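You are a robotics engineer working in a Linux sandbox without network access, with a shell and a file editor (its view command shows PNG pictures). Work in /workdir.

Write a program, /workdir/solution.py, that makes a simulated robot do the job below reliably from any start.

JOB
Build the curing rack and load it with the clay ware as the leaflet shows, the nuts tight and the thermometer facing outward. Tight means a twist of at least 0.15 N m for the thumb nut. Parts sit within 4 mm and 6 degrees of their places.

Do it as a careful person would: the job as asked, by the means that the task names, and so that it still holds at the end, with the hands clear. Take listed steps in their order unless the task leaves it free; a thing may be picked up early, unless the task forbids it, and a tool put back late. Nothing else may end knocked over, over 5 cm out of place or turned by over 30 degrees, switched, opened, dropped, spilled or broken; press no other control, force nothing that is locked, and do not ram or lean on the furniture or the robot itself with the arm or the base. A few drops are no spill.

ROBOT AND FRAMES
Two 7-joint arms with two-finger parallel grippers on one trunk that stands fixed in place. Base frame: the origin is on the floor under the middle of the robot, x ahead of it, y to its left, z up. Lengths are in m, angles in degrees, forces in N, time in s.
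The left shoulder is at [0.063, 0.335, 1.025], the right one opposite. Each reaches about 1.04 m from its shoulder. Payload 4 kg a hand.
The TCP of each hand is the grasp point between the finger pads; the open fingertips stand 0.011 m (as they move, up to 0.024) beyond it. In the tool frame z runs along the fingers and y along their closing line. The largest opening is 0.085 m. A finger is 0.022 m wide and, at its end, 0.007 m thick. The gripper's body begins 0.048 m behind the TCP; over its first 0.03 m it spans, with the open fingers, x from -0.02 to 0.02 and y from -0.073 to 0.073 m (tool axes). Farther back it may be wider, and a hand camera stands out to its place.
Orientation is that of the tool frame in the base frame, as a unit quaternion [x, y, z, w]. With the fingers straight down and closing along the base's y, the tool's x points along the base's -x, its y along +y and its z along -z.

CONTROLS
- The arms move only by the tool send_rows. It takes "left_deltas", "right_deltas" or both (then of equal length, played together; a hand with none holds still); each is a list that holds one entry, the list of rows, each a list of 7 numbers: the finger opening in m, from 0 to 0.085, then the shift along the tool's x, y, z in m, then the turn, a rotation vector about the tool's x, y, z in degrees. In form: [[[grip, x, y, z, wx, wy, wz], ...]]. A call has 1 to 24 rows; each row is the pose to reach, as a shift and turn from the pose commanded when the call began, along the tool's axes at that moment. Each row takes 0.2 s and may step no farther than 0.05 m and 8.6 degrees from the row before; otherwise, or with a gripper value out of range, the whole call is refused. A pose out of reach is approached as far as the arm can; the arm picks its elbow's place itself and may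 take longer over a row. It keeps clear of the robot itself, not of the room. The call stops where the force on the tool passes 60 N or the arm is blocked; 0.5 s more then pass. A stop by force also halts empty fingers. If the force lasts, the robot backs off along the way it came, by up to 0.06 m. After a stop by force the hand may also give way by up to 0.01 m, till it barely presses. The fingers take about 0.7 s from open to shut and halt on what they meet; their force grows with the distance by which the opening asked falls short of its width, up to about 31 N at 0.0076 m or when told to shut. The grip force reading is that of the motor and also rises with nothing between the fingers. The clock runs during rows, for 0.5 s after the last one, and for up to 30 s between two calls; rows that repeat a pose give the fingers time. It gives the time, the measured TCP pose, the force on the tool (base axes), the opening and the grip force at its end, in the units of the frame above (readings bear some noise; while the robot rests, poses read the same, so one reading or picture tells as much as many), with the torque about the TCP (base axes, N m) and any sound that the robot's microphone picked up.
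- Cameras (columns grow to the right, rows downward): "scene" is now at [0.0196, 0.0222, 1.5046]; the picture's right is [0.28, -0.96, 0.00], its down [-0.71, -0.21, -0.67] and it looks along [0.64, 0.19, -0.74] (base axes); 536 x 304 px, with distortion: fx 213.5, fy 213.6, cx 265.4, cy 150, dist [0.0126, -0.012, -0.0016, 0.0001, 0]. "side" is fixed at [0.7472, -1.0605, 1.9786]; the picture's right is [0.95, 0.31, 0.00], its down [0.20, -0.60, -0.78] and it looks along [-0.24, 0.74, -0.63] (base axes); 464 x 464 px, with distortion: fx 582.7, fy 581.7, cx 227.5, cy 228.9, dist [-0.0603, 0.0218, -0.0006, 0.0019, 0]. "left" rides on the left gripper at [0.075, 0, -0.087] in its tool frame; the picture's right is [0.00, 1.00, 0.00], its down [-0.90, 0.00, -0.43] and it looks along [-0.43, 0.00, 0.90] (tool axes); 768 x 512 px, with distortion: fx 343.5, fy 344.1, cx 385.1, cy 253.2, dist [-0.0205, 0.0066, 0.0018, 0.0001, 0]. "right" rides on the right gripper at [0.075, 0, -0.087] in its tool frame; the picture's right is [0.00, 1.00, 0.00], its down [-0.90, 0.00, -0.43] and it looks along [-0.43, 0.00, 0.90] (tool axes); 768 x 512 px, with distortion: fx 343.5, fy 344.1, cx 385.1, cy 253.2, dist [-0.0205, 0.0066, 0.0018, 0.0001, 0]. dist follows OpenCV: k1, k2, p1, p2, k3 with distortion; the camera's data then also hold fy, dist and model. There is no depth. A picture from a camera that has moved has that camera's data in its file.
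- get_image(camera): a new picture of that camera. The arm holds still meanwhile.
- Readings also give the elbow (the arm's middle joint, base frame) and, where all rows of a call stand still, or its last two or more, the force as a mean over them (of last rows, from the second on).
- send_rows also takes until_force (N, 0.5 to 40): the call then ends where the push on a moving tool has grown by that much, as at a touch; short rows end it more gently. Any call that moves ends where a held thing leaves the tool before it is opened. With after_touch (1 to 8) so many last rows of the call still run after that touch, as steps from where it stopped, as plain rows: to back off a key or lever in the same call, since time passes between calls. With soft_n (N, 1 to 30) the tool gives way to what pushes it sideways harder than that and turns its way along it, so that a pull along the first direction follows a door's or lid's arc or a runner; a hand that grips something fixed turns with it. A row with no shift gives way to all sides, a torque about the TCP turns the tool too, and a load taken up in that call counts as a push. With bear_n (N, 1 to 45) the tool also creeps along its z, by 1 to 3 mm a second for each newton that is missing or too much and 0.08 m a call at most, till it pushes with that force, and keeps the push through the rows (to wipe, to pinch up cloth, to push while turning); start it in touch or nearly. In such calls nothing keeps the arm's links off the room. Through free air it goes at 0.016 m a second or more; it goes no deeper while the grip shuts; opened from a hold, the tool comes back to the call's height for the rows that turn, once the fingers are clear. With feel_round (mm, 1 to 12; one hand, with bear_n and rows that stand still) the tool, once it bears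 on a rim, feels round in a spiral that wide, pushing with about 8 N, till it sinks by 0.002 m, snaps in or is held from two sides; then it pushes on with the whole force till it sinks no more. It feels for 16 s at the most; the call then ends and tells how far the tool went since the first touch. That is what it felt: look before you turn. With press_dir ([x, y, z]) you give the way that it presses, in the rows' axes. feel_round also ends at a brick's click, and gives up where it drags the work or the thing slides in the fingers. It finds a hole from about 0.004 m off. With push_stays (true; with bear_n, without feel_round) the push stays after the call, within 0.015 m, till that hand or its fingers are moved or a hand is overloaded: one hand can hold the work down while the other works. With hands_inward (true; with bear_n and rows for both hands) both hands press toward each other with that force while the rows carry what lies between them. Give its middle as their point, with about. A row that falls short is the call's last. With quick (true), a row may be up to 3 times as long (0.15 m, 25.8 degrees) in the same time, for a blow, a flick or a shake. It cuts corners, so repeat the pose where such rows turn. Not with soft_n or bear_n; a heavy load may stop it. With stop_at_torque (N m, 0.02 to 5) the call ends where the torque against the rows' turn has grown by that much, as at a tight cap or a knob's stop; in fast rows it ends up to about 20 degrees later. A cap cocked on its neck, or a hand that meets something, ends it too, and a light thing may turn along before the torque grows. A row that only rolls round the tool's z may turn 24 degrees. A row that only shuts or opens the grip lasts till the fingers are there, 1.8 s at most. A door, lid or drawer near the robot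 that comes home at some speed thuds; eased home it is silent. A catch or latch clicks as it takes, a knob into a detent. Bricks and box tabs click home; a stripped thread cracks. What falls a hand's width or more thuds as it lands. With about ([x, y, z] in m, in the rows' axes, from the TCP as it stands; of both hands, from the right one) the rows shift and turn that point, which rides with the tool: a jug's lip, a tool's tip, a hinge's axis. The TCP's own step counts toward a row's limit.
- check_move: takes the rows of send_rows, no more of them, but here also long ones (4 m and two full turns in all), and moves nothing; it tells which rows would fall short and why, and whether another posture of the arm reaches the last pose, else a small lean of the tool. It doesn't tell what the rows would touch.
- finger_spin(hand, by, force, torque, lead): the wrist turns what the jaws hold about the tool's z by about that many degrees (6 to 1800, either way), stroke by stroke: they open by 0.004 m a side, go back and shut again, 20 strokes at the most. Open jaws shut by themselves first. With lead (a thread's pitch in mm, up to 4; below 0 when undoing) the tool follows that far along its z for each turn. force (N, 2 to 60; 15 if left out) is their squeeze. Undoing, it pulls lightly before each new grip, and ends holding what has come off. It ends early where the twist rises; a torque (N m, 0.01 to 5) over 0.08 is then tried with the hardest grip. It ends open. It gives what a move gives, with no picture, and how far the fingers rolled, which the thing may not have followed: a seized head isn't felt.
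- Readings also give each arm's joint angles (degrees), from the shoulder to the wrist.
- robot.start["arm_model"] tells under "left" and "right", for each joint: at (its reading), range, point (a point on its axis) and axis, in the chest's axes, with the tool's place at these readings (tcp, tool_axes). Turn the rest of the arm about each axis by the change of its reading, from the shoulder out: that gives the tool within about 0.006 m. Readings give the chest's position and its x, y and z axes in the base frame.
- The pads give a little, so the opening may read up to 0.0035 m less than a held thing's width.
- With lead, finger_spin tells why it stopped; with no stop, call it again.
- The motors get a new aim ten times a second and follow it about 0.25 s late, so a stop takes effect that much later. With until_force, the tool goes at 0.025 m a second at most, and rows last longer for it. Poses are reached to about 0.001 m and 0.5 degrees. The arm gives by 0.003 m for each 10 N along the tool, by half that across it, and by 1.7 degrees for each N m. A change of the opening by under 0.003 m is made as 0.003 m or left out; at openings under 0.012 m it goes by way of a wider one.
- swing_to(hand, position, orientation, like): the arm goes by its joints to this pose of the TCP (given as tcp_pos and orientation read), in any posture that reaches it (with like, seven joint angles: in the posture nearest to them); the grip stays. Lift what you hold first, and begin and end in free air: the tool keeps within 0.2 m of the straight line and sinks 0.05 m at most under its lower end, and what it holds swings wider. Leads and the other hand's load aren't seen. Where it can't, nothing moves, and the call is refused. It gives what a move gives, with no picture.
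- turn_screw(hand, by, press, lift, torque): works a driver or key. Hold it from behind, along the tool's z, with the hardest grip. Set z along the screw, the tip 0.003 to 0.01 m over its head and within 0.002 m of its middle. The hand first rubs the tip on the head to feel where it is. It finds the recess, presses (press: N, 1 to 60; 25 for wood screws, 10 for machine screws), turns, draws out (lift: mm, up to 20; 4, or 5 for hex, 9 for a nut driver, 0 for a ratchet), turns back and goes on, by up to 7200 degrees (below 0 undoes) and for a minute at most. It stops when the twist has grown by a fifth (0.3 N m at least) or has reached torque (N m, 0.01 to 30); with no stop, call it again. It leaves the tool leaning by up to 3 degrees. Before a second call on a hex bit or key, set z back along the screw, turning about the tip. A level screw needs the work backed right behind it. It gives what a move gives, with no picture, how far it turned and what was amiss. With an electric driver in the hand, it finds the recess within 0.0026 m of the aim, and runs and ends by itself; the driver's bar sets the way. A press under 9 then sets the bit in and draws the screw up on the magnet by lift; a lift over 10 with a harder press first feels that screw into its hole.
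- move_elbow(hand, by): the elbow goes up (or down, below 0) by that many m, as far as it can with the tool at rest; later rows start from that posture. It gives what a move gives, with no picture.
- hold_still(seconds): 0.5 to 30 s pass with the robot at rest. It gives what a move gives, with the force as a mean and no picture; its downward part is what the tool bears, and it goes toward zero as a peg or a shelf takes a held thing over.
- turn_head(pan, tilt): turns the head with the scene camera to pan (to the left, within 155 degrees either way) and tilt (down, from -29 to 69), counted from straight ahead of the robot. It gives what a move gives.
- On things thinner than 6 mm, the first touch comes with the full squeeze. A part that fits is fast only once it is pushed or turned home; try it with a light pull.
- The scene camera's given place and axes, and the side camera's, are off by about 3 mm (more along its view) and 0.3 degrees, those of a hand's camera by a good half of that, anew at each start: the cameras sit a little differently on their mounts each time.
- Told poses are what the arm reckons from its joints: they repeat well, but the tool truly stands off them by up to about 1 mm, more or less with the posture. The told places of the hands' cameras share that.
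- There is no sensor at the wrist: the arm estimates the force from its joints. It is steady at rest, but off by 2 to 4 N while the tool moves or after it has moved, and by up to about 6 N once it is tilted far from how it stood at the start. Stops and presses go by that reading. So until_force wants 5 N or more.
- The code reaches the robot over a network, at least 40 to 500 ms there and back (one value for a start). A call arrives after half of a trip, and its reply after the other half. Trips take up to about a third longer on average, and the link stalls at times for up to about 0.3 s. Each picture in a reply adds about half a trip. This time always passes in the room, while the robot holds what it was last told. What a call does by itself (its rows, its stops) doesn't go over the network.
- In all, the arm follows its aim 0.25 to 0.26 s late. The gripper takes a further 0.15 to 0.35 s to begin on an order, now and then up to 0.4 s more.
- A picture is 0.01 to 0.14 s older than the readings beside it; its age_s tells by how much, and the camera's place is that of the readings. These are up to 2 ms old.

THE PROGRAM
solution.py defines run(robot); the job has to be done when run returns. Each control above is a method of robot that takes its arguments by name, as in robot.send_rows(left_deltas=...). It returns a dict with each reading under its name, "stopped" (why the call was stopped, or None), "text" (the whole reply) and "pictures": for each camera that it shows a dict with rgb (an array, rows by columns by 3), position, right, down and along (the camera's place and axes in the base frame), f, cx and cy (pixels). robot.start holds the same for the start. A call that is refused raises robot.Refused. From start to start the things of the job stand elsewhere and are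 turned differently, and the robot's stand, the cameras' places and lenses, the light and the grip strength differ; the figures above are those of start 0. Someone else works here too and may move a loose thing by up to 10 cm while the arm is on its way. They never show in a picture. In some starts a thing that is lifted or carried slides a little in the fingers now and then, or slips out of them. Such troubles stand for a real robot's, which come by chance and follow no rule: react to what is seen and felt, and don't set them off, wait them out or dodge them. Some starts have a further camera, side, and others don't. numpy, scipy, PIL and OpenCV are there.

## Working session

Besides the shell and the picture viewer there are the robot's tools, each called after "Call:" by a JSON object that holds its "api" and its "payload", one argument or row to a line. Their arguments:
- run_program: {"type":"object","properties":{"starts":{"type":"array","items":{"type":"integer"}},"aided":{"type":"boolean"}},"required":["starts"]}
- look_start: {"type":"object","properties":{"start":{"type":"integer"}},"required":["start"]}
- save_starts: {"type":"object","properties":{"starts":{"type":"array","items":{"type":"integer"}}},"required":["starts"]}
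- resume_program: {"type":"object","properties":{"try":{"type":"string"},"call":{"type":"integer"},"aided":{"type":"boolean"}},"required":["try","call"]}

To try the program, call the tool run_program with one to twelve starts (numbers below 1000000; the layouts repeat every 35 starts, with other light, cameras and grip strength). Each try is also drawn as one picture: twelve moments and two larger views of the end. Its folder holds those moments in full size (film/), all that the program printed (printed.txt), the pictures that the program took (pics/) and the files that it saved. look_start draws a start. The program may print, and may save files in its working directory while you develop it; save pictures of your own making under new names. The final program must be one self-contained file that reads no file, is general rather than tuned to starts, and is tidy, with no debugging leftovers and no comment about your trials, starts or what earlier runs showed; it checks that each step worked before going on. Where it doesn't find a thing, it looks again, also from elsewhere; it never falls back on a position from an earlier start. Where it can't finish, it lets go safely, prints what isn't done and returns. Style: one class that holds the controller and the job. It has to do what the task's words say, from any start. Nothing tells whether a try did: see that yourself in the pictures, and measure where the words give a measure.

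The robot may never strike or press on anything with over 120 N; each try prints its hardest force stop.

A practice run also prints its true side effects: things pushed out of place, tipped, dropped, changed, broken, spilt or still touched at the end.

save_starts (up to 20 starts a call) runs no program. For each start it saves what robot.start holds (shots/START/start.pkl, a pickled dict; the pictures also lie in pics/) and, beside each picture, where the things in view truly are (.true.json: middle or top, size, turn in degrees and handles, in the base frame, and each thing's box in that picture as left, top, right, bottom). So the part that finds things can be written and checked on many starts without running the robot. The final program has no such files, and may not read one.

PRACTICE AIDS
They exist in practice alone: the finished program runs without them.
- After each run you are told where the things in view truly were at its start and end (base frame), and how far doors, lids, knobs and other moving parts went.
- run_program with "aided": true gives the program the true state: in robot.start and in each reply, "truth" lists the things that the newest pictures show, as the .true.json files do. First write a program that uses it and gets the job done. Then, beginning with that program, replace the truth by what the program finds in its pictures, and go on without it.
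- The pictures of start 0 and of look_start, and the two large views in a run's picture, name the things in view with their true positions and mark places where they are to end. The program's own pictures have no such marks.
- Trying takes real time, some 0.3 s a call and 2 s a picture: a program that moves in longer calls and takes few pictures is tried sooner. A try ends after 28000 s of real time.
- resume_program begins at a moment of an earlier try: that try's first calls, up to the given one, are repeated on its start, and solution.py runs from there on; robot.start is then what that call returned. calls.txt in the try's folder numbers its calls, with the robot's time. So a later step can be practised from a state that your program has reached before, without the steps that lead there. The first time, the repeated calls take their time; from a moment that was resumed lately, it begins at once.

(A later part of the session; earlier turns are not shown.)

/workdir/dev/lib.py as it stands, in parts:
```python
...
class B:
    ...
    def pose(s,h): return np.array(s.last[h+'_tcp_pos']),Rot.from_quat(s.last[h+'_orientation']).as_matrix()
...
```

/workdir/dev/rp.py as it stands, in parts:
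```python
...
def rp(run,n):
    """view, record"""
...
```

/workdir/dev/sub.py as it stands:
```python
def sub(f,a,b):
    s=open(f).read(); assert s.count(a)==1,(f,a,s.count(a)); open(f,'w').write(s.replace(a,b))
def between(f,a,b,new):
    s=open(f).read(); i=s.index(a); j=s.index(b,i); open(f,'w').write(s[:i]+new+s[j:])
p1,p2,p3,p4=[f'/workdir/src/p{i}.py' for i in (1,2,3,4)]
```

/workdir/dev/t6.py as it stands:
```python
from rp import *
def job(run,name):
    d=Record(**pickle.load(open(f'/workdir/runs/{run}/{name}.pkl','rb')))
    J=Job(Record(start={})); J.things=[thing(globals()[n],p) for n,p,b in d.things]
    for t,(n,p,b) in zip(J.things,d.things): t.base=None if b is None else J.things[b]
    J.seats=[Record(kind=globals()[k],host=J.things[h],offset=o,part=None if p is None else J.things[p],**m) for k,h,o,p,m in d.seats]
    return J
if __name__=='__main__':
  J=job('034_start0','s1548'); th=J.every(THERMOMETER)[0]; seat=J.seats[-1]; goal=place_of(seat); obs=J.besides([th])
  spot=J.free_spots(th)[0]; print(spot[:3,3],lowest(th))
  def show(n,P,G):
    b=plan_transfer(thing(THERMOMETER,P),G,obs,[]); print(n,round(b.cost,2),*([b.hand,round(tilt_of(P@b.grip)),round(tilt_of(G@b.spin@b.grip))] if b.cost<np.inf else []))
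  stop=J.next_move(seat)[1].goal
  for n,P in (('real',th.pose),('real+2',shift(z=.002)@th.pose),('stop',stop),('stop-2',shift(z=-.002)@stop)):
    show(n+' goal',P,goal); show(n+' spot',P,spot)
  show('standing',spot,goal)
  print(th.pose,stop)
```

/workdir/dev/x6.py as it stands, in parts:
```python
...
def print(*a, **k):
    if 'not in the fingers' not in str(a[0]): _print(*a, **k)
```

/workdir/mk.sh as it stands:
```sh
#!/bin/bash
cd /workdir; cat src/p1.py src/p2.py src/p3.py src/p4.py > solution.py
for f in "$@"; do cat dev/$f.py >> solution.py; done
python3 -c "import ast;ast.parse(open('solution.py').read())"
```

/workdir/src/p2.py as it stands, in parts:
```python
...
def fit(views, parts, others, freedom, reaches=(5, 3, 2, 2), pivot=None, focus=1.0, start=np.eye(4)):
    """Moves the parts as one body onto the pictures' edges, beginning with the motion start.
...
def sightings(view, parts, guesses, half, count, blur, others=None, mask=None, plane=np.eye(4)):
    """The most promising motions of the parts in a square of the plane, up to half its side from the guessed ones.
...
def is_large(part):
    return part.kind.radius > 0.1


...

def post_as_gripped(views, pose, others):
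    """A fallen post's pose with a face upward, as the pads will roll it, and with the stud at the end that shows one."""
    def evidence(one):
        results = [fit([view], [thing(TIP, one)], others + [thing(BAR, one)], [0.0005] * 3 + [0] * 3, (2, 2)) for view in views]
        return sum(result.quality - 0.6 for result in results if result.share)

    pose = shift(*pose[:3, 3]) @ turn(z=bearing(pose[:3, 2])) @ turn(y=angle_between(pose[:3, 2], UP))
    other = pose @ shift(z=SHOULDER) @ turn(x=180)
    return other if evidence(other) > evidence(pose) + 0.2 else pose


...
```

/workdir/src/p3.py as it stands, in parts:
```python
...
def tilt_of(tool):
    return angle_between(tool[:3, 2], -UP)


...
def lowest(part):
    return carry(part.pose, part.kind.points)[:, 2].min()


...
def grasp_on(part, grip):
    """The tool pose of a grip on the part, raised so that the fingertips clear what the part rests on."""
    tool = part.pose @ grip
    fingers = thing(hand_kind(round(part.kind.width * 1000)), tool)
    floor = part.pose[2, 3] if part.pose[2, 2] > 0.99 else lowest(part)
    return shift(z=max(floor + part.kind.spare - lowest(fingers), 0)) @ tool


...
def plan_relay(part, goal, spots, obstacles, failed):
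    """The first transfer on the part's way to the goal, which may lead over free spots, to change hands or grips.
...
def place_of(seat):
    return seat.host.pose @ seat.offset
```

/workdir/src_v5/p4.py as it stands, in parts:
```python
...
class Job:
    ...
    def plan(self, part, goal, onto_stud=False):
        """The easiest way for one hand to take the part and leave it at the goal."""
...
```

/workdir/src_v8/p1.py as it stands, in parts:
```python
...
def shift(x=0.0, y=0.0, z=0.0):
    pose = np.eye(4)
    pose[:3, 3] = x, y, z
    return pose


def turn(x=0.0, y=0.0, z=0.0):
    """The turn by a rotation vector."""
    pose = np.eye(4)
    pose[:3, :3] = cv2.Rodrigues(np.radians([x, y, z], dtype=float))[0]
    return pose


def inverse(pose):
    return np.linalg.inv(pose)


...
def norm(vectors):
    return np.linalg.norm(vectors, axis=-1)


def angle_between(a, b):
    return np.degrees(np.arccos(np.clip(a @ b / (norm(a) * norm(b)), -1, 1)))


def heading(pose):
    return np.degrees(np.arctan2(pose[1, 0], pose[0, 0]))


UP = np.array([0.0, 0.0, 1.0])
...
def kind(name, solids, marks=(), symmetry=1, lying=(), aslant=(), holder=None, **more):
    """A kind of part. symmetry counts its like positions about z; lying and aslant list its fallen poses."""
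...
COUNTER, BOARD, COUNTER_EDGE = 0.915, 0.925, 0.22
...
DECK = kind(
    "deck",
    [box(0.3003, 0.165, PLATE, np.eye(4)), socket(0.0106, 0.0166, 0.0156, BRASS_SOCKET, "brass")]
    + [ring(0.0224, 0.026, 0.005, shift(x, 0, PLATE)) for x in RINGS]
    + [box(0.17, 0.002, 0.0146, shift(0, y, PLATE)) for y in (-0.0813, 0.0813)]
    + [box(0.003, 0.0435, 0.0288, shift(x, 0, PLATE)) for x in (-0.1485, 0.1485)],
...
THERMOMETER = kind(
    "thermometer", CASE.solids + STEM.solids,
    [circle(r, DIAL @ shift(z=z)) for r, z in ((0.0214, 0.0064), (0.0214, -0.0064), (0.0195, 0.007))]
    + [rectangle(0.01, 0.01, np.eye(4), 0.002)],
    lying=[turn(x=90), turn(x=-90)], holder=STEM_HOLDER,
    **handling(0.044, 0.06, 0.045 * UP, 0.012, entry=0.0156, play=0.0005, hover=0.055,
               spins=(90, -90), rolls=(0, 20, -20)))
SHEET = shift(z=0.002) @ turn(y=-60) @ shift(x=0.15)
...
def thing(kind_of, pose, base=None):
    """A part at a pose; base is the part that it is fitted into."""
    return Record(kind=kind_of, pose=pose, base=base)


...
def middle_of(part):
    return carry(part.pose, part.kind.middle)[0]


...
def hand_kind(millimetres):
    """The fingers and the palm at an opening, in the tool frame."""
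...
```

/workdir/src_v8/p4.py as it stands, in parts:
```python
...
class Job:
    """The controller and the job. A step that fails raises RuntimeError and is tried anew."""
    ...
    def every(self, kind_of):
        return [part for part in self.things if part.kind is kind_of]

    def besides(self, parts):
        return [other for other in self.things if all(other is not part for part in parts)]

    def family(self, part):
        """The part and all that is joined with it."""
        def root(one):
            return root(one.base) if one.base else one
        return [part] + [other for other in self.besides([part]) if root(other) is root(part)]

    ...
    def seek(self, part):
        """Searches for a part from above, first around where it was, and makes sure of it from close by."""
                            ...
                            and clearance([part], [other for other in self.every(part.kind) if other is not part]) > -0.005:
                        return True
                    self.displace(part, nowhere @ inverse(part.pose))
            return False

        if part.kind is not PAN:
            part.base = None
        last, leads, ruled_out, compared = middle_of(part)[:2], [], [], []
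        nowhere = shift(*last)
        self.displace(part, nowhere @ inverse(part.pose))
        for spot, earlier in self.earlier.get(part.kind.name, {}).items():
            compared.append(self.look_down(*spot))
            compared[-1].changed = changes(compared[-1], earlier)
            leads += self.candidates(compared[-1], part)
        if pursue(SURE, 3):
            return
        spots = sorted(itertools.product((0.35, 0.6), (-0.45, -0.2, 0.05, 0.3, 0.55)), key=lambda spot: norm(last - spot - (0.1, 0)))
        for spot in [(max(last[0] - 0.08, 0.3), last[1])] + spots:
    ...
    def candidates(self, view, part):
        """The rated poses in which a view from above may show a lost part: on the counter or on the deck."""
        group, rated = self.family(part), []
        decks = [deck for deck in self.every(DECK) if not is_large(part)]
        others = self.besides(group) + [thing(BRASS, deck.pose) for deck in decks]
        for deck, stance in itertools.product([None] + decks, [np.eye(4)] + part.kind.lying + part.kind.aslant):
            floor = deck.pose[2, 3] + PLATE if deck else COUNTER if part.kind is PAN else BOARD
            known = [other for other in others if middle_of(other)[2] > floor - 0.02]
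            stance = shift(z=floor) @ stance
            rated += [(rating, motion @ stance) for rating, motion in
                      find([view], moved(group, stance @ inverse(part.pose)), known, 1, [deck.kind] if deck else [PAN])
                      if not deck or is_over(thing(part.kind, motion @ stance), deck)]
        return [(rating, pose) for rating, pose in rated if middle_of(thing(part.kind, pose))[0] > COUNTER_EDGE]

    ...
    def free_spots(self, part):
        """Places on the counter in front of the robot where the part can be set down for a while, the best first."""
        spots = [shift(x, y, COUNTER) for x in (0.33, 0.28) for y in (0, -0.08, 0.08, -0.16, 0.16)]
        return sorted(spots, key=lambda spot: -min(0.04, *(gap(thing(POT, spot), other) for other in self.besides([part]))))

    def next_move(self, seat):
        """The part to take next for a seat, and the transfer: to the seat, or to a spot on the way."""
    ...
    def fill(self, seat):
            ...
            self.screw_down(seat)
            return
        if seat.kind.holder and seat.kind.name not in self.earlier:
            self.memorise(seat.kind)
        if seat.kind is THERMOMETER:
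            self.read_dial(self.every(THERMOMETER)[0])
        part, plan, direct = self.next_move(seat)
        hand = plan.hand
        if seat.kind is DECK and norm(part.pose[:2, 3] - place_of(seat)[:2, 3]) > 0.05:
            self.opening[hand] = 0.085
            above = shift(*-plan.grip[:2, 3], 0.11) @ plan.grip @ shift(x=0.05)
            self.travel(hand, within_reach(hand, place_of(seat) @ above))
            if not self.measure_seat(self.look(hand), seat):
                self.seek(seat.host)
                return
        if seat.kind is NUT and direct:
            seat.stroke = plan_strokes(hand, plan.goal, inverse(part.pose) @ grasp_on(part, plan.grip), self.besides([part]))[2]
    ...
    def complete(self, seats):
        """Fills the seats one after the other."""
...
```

View /workdir/dev/a.png

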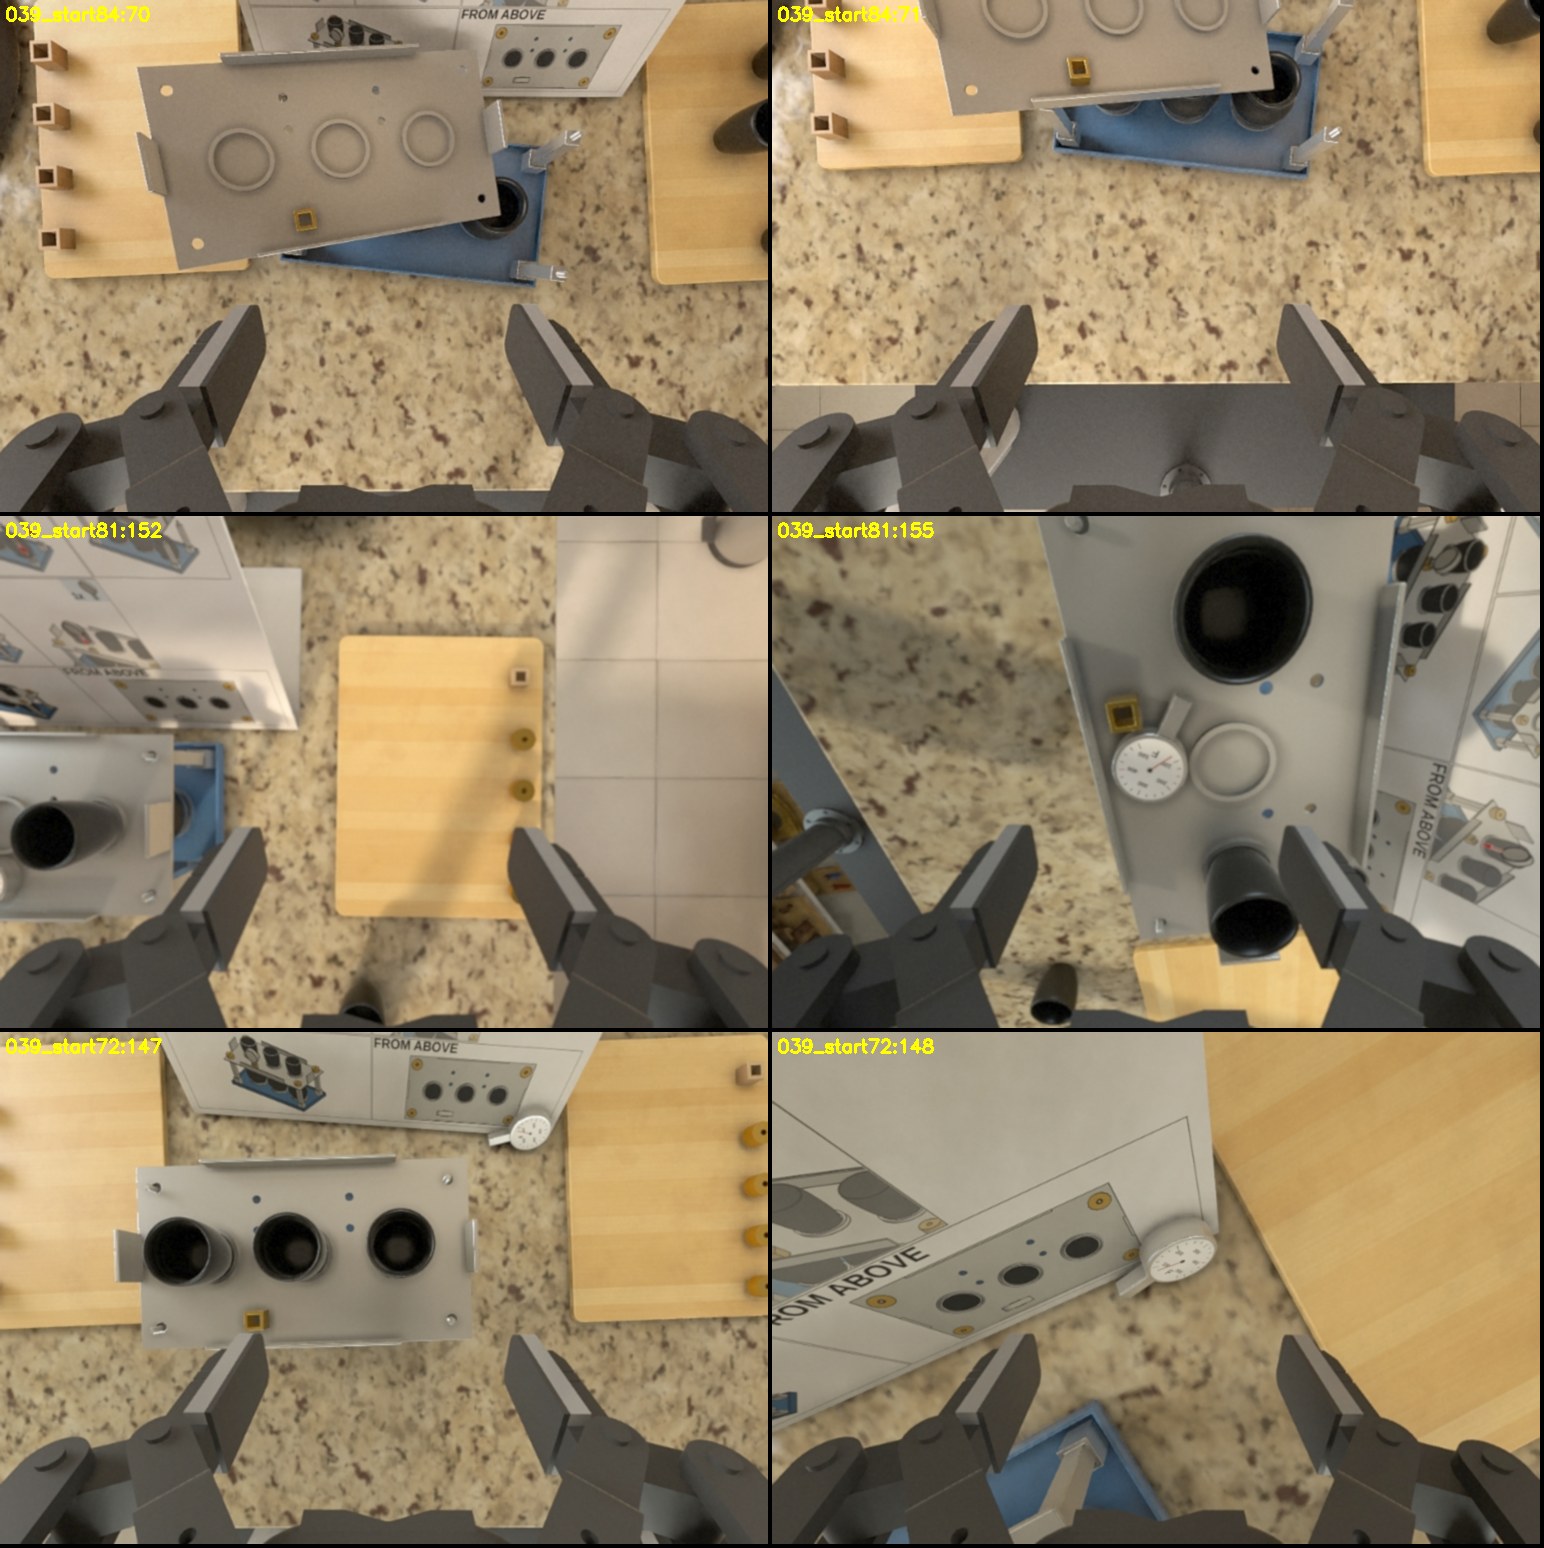

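```bash
cd /workdir/dev; export OMP_NUM_THREADS=1 OPENBLAS_NUM_THREADS=1; cat > e7.py <<'E'
from sub import *
sub(p2,'def post_as_gripped(','''def propped(view, deck, others):
    """Rated poses in which the deck may lean on the rack, about where it is known to be but at any height."""
    tilts = [turn(y=angle) for angle in range(-24, 25, 8)] + [turn(x=angle) for angle in (-24, -12, 12, 24)]
    guesses = [shift(*deck.pose[:2, 3], COUNTER + height) @ turn(z=heading(deck.pose) + yaw) @ tilt @ inverse(deck.pose)
               for height in (0.04, 0.065, 0.09, 0.115) for yaw in range(-24, 25, 4) for tilt in tilts]
    results = [fit([view], [deck], [], [0.01, 0.01, 0.01, 8, 8, 4], (12, 8, 6, 4, 3, 2, 2), start=start)
               for start in sightings(view, [deck], guesses, 0.1, 10, 4.0)]
    return [(result.quality, result.motion @ deck.pose) for result in results if result.share > 0.5]


def post_as_gripped('''.replace('deck, others):','deck):'))
sub(p4,"nowhere = shift(*last)\n","nowhere = shift(*last) @ turn(z=heading(part.pose))\n")
sub(p4,"group, rated = self.family(part), []\n","group, rated = self.family(part), propped(view, part) if part.kind is DECK else []\n")
sub(p4,"if seat.kind is DECK and norm(part.pose[:2, 3] - place_of(seat)[:2, 3]) > 0.05:","if seat.kind is DECK and part.pose[2, 3] < BOARD + 0.01:")
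sub(p3,'''    tool = part.pose @ grip
    fingers = thing(''','''    if is_large(part) and part.pose[2, 2] < 1:
        return part.pose @ grasp_on(thing(part.kind, np.eye(4)), grip)
    tool = part.pose @ grip
    fingers = thing(''')
sub(p1,"rolls=(0, 20, -20)))","rolls=(0, 20, -20, 40, -40)))")
E
python3 e7.py; cat > r7.py <<'E'
from rp import *
from t6 import job
for n in (70,71,72):
    v,d=rp('039_start84',n); deck=[p for p in d.parts if p.kind is DECK][0]; deck.pose=shift(.5572,.0484)@turn(z=-84.1); t0=time.time()
    R=sorted(propped(v,deck),key=lambda r:-r[0]); print(n,round(time.time()-t0,1),[t.t for t in d.true if t.kind is DECK])
    for q,P in R[:3]: print('  ',round(q,2),middle_of(thing(DECK,P)),round(heading(P),1),round(angle_between(P[:3,2],UP),1))
    if n==70: best=R[0][1]
J=job('039_start84','v070'); deck=J.every(DECK)[0]; deck.pose=best
seat=[s for s in J.seats if s.kind is DECK][0]; part,plan,direct=J.next_move(seat); print(plan.cost,plan.hand,tilt_of(part.pose@plan.grip),direct)
J=job('039_start81','v155'); th=J.every(THERMOMETER)[0]; v,d=rp('039_start81',155); print(th.pose[:3,3]); t0=time.time()
print(plan_relay(th,place_of(J.seats[-1]),J.free_spots(th)[:4],J.besides([th]),[]).cost,time.time()-t0)
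E
python3 r7.py
```

```text
70 5.4 [{'name': 'upper deck', 'centre': [0.571, 0.085, 1.031], 'size': [0.3, 0.165, 0.032], 'yaw': -80.0, 'tilt': 13, 'foot_top_z': [0.978, 1.084]}]
   1.94 [0.5718 0.0862 1.03  ] -79.7 13.0
   1.94 [0.5718 0.0863 1.0301] -79.7 13.0
   1.93 [0.5718 0.0863 1.0301] -79.7 13.0
71 6.2 [{'name': 'upper deck', 'centre': [0.571, 0.085, 1.031], 'size': [0.3, 0.165, 0.032], 'yaw': -80.0, 'tilt': 13, 'foot_top_z': [0.978, 1.084]}]
   2.08 [0.5719 0.0863 1.0304] -79.7 13.2
   2.08 [0.5719 0.0863 1.0304] -79.8 13.2
   1.95 [0.5724 0.0876 1.0233] -80.2 11.3
72 5.2 [{'name': 'upper deck', 'centre': [0.571, 0.085, 1.031], 'size': [0.3, 0.165, 0.032], 'yaw': -80.0, 'tilt': 13, 'foot_top_z': [0.978, 1.084]}]
   1.96 [0.5717 0.0863 1.0296] -79.6 12.9
   1.96 [0.5717 0.0863 1.0297] -79.7 12.9
   1.96 [0.5717 0.0863 1.0297] -79.7 12.9
0.12596820574682274 left 12.982261224389433 True
[0.5248 0.2066 1.0219]
inf 37.93000531196594
```

```bash
cd /workdir/dev; cat > e8.py <<'E'
from sub import *
between(p3,'''    if is_large(part) and part.pose[2, 2] < 1:''','def plan_strokes','''    fingers, tool = hand_kind(round(part.kind.width * 1000)), part.pose @ grip
    if is_large(part):
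        return part.pose @ shift(z=max(part.kind.spare - lowest(thing(fingers, grip)), 0)) @ grip
    floor = part.pose[2, 3] if part.pose[2, 2] > 0.99 else lowest(part)
    return shift(z=max(floor + part.kind.spare - lowest(thing(fingers, tool)), 0)) @ tool


''')
E
python3 e8.py; cd ..; cat > dev/x8.py <<'E'

_restore = Job.survey
def restore2(self):
    _restore(self)
    deck = self.every(DECK)[0]; deck.pose = shift(.5572, .0484, 1.05) @ turn(z=-84.1)
    self.seek(deck)
Job.survey = restore2
def build(self):
    self.complete([s for s in self.seats if s.kind is DECK])
Job.build = build
E
python3 dev/mkres.py 039_start84 v070 x8; awk 'length>120' src/p*.py | wc -l
```

```text
resume at call 221
49
```

Call:
{"api": "resume_program", "payload": {
  "try": "039_start84",
  "call": 221,
  "aided": true
}}

```text
start 84: the program ran to its end; ended at 542 s after 34 calls; force stops 0; side effects: none; picture: runs/040_start84/film.png
truly, at the start (base frame, m): blue oven pan middle [0.536, 0.012, 0.929], turned -96.0 degrees; upper deck middle [0.615, 0.302, 0.941], turned 2.0 degrees; square post middle [0.495, 0.422, 0.979], turned -88.0 degrees; square post middle [0.565, 0.425, 0.979], turned -88.0 degrees; square post middle [0.635, 0.428, 0.979], turned -88.0 degrees; square post middle [0.705, 0.431, 0.979], turned -88.0 degrees; little clay pot middle [0.487, -0.319, 0.955], turned -87.0 degrees; clay beaker middle [0.491, -0.413, 0.951], turned -87.0 degrees; little clay pot middle [0.59, -0.248, 0.951], turned 17.0 degrees; clay beaker middle [0.612, -0.357, 0.951], turned 172.0 degrees; little clay pot middle [0.694, -0.31, 0.955], turned -87.0 degrees; clay beaker middle [0.699, -0.404, 0.951], turned -87.0 degrees; oven thermometer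 middle [0.729, -0.468, 0.958], turned -87.0 degrees; thumb nut middle [0.484, -0.484, 0.932], turned -87.0 degrees; thumb nut middle [0.542, -0.482, 0.932], turned -87.0 degrees; thumb nut middle [0.6, -0.479, 0.932], turned -87.0 degrees
truly, at the end (base frame, m): blue oven pan middle [0.536, 0.012, 0.929], turned -96.0 degrees; upper deck middle [0.537, 0.012, 1.03], turned -96.0 degrees; square post middle [0.584, -0.126, 0.973], turned -6.0 degrees; square post middle [0.458, -0.112, 0.973], turned -97.0 degrees; square post middle [0.613, 0.136, 0.973], turned -96.0 degrees; square post middle [0.488, 0.151, 0.973], turned -96.0 degrees; little clay pot middle [0.544, 0.096, 0.949], turned -19.0 degrees; clay beaker middle [0.491, -0.413, 0.951], turned -87.0 degrees; little clay pot middle [0.536, 0.013, 0.949], turned 41.0 degrees; clay beaker middle [0.612, -0.357, 0.951], turned 172.0 degrees; little clay pot middle [0.527, -0.07, 0.949], turned -19.0 degrees; clay beaker middle [0.699, -0.404, 0.951], turned -87.0 degrees; oven thermometer middle [0.729, -0.468, 0.958], turned -87.0 degrees; thumb nut middle [0.484, -0.484, 0.932], turned -87.0 degrees; thumb nut middle [0.542, -0.482, 0.932], turned -87.0 degrees; thumb nut middle [0.6, -0.479, 0.932], turned -87.0 degrees
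end 541.7 pics 11 cpu 17
```

```bash
cd /workdir; for f in src/p*.py; do awk -v f=$f 'length>120{print f":"NR":"$0}' $f; done; python3 -m pyflakes --version 2>&1 | head -1
```

```text
src/p1.py:152:def handling(width, opening, point, depth, entry, play, hover, spins=(0,), rolls=(0,), pitches=range(0, 360, 10), spare=0.002):
src/p1.py:262:                (0.0195, [(y + .002, z - .042), (y + .011, z - .039), (y + .03, z - .052), (.066, -.09), (.006, -.078)])]
src/p2.py:46:    before = cv2.warpPerspective(earlier.rgb, planes[0] @ inverse(planes[1]), view.rgb.shape[1::-1], borderMode=cv2.BORDER_REPLICATE)
src/p2.py:137:        edges.append(np.hstack([carry(part.pose, part.kind.edges[:, :3]), part.kind.edges[:, 3:] @ part.pose[:3, :3].T]))
src/p2.py:138:        edges += [silhouette(view, carry(part.pose, piece.skin), 64) for piece in part.kind.solids if piece.skin is not None]
src/p2.py:206:            step = np.linalg.solve(slopes.T @ (slopes * weights[:, None]) + np.eye(6), slopes.T @ (weights * offsets) - total)
src/p2.py:232:        red, green, blue = cv2.split(logs - np.median(logs[::4, ::4][view.clear[::4, ::4] > 0], axis=0).astype(np.float32))
src/p2.py:275:        usable = scores == 0 if mask is None else sample(mask, project(view, middle_of(group[0]) + offsets)[None])[0] > 0
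src/p2.py:311:        return max(results, key=lambda one: one.quality - 0.3 * norm((one.motion @ inverse(start) @ pivot - pivot)[:3, 3]) / half)
src/p2.py:323:    Places are left out where nothing has changed or, if that isn't known, where known things but the backdrop's kinds are seen."""
src/p2.py:333:        guesses, mask = [shift(*tile) @ turn(z=yaw) for tile in shown for yaw in yaws], mask if view.changed is None else view.changed
src/p2.py:334:        for guess in sightings(view, parts, guesses, half, 4 if large else 10, 4.0 if large else 1.5, mask=mask) if shown else []:
src/p2.py:335:            result = fit([view], parts, known, [0.004, 0.004, 0, 0, 0, yaw_step(part)], (6, 4, 2) if large else (3, 2), start=guess)
src/p2.py:382:    """The motion that gives the part this turn and moves it along the view's line of sight until it rests on the level."""
src/p2.py:407:    """Measures a post or thermometer that isn't upright: flat on one of the levels, else aslant as far as the views show it.
src/p2.py:423:    aslant = best_of([Record(motion=np.eye(4), quality=0)] + [leaning(views, [part], others, start) for start in starts])
src/p2.py:425:    flats = [turn(z=bearing(rough.pose[:3, 2]) - bearing(pose[:3, 2])) @ turn(*rotation_vector(pose)) for pose in part.kind.lying]
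src/p2.py:427:    result = best_of(resting(views, [rough], others, flat, level, half) for level in (levels if starts else [lowest(part)]))
src/p2.py:446:    """A fallen post's pose with a face upward, as the pads will roll it, and with the stud at the end that shows one."""
src/p2.py:448:        results = [fit([view], [thing(TIP, one)], others + [thing(BAR, one)], [0.0005] * 3 + [0] * 3, (2, 2)) for view in views]
src/p2.py:466:        results = [resting(views, parts, others, turn(z=heading(part.pose)), level, half) for level in levels if standing or tumbled]
src/p2.py:494:    if norm(eye) > 0.3 or abs(eye[2]) < 0.45 * norm(eye) or not sample(view.clear, project(view, disc[None, None, :3, 3])).all():
src/p2.py:526:    result = best_of(fit([view], [thing(STEM, part.pose)], [thing(CASE, part.pose)], [0, 0, 0, 1.5, 0, 2], (3, 2, 2), pivot,
src/p3.py:72:        heights = np.minimum.reduceat(points @ other.kind.planes[:, :3].T + other.kind.planes[:, 3], one.kind.first_points)
src/p3.py:108:    return bool(decks) and any(clearance(moved(body, shift(z=z) @ tool), decks) < 0.002 for z in np.arange(0.015, 0.13, 0.015))
src/p3.py:130:    strains = np.add(surcharges, [max(strain(hand, tool), strain(hand, shift(z=kind_of.hover) @ tool)) for tool in tools])
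src/p3.py:137:            best = min(best, (cost + 1.5 * blindness(tools[i], spot + (kind_of.entry + 0.002) * UP, kind_of.width / 2, obstacles), i))
src/p3.py:185:    for shallower, along in itertools.product((0, 0.004), (0, -0.022, 0.022, -0.042) if kind_of is POST and is_fallen(part) else (0,)):
src/p3.py:215:                 for pose in part.kind.lying for yaw in range(0, 360, 45) if (aslant or is_fallen(part)) and abs(pose[2, 2]) < 0.5]
src/p3.py:216:        for stop in [spot] * (not aslant) + [one for one in stops if norm(carry(one - part.pose, part.kind.points)).max() > 0.01]:
src/p3.py:247:        track = corners[:1] + [pose for a, b in zip(corners, corners[1:]) if not np.allclose(a, b) for pose in glide(hand, a, b)]
src/p4.py:103:        """Goes to the goal over everything in the way, feeling ahead where it is tight. Tells whether the arm got there."""
src/p4.py:209:        found = [moved(group, motion) for rating, motion in find(views, group, self.things, number)[:number] if rating > least]
src/p4.py:242:        across = np.eye(3) - np.outer(part.pose[:3, 2], part.pose[:3, 2]) * (part.kind is POST and part.pose[2, 2] < 0.99)
src/p4.py:243:        second = self.look_at(part, lambda way: angle_between(across @ way, across @ (views[0].eye - middle_of(part))) > 28)
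src/p4.py:256:                fresh = [(rating + novelty(compared, thing(part.kind, pose)) / 2 - min(norm(pose[:2, 3] - last), 0.3) / 2, pose)
src/p4.py:264:                            and clearance([part], [other for other in self.every(part.kind) if other is not part]) > -0.005:
src/p4.py:280:        spots = sorted(itertools.product((0.35, 0.6), (-0.45, -0.2, 0.05, 0.3, 0.55)), key=lambda spot: norm(last - spot - (0.1, 0)))
src/p4.py:341:        return sorted(spots, key=lambda spot: -min(0.04, *(gap(thing(POT, spot), other) for other in self.besides([part]))))
src/p4.py:349:            plan = plan_relay(part, goal, [] if is_large(part) else self.free_spots(part)[:4], self.besides([part]), self.failed)
src/p4.py:396:            result = fit([view], group, self.besides(group), [0.002, 0.002, 0.0004, 0, 0, yaw_step(part) / 8], (8, 5, 3, 2, 2))
src/p4.py:459:        self.travel(hand, goal(0.04) @ self.load.grip @ shift(y=0.016) if part.kind.holder else goal(0.02) @ self.load.grip)
src/p4.py:473:            aside = shift(*(foot + gain * offset * [1, 1, offset[2] > 0])) @ turn(*gain * angles) @ shift(*-foot) @ self.tool(hand)
src/p4.py:550:                             start=shift(z=self.level_of(seat) - depth - nut.pose[2, 3])) for depth in np.linspace(0, THREAD, 4))
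src/p4.py:586:            seat.stroke = plan_strokes(hand, plan.goal, inverse(part.pose) @ grasp_on(part, plan.grip), self.besides([part]))[2]
src/p4.py:597:            self.load, part.base, part.pose = None, seat.host, place_of(seat) @ shift(*carry(inverse(place_of(seat)), part.pose[:3, 3])[0])
src/p4.py:623:                if result.share > 0.5 and (result.quality < LIKELY or norm(carry(result.motion - np.eye(4), middle_of(part)))[0] > 0.004):
src/p4.py:632:            plans = [(*plan_release(hand, part.kind, self.load.grip, spot, self.besides([part])), spot) for spot in spots]
src/p4.py:638:            self.follow(hand, glide(hand, self.tool(hand), shift(z=COUNTER - self.tool(hand)[2, 3]) @ self.tool(hand), 0.005),
python3.13: No module named pyflakes
```

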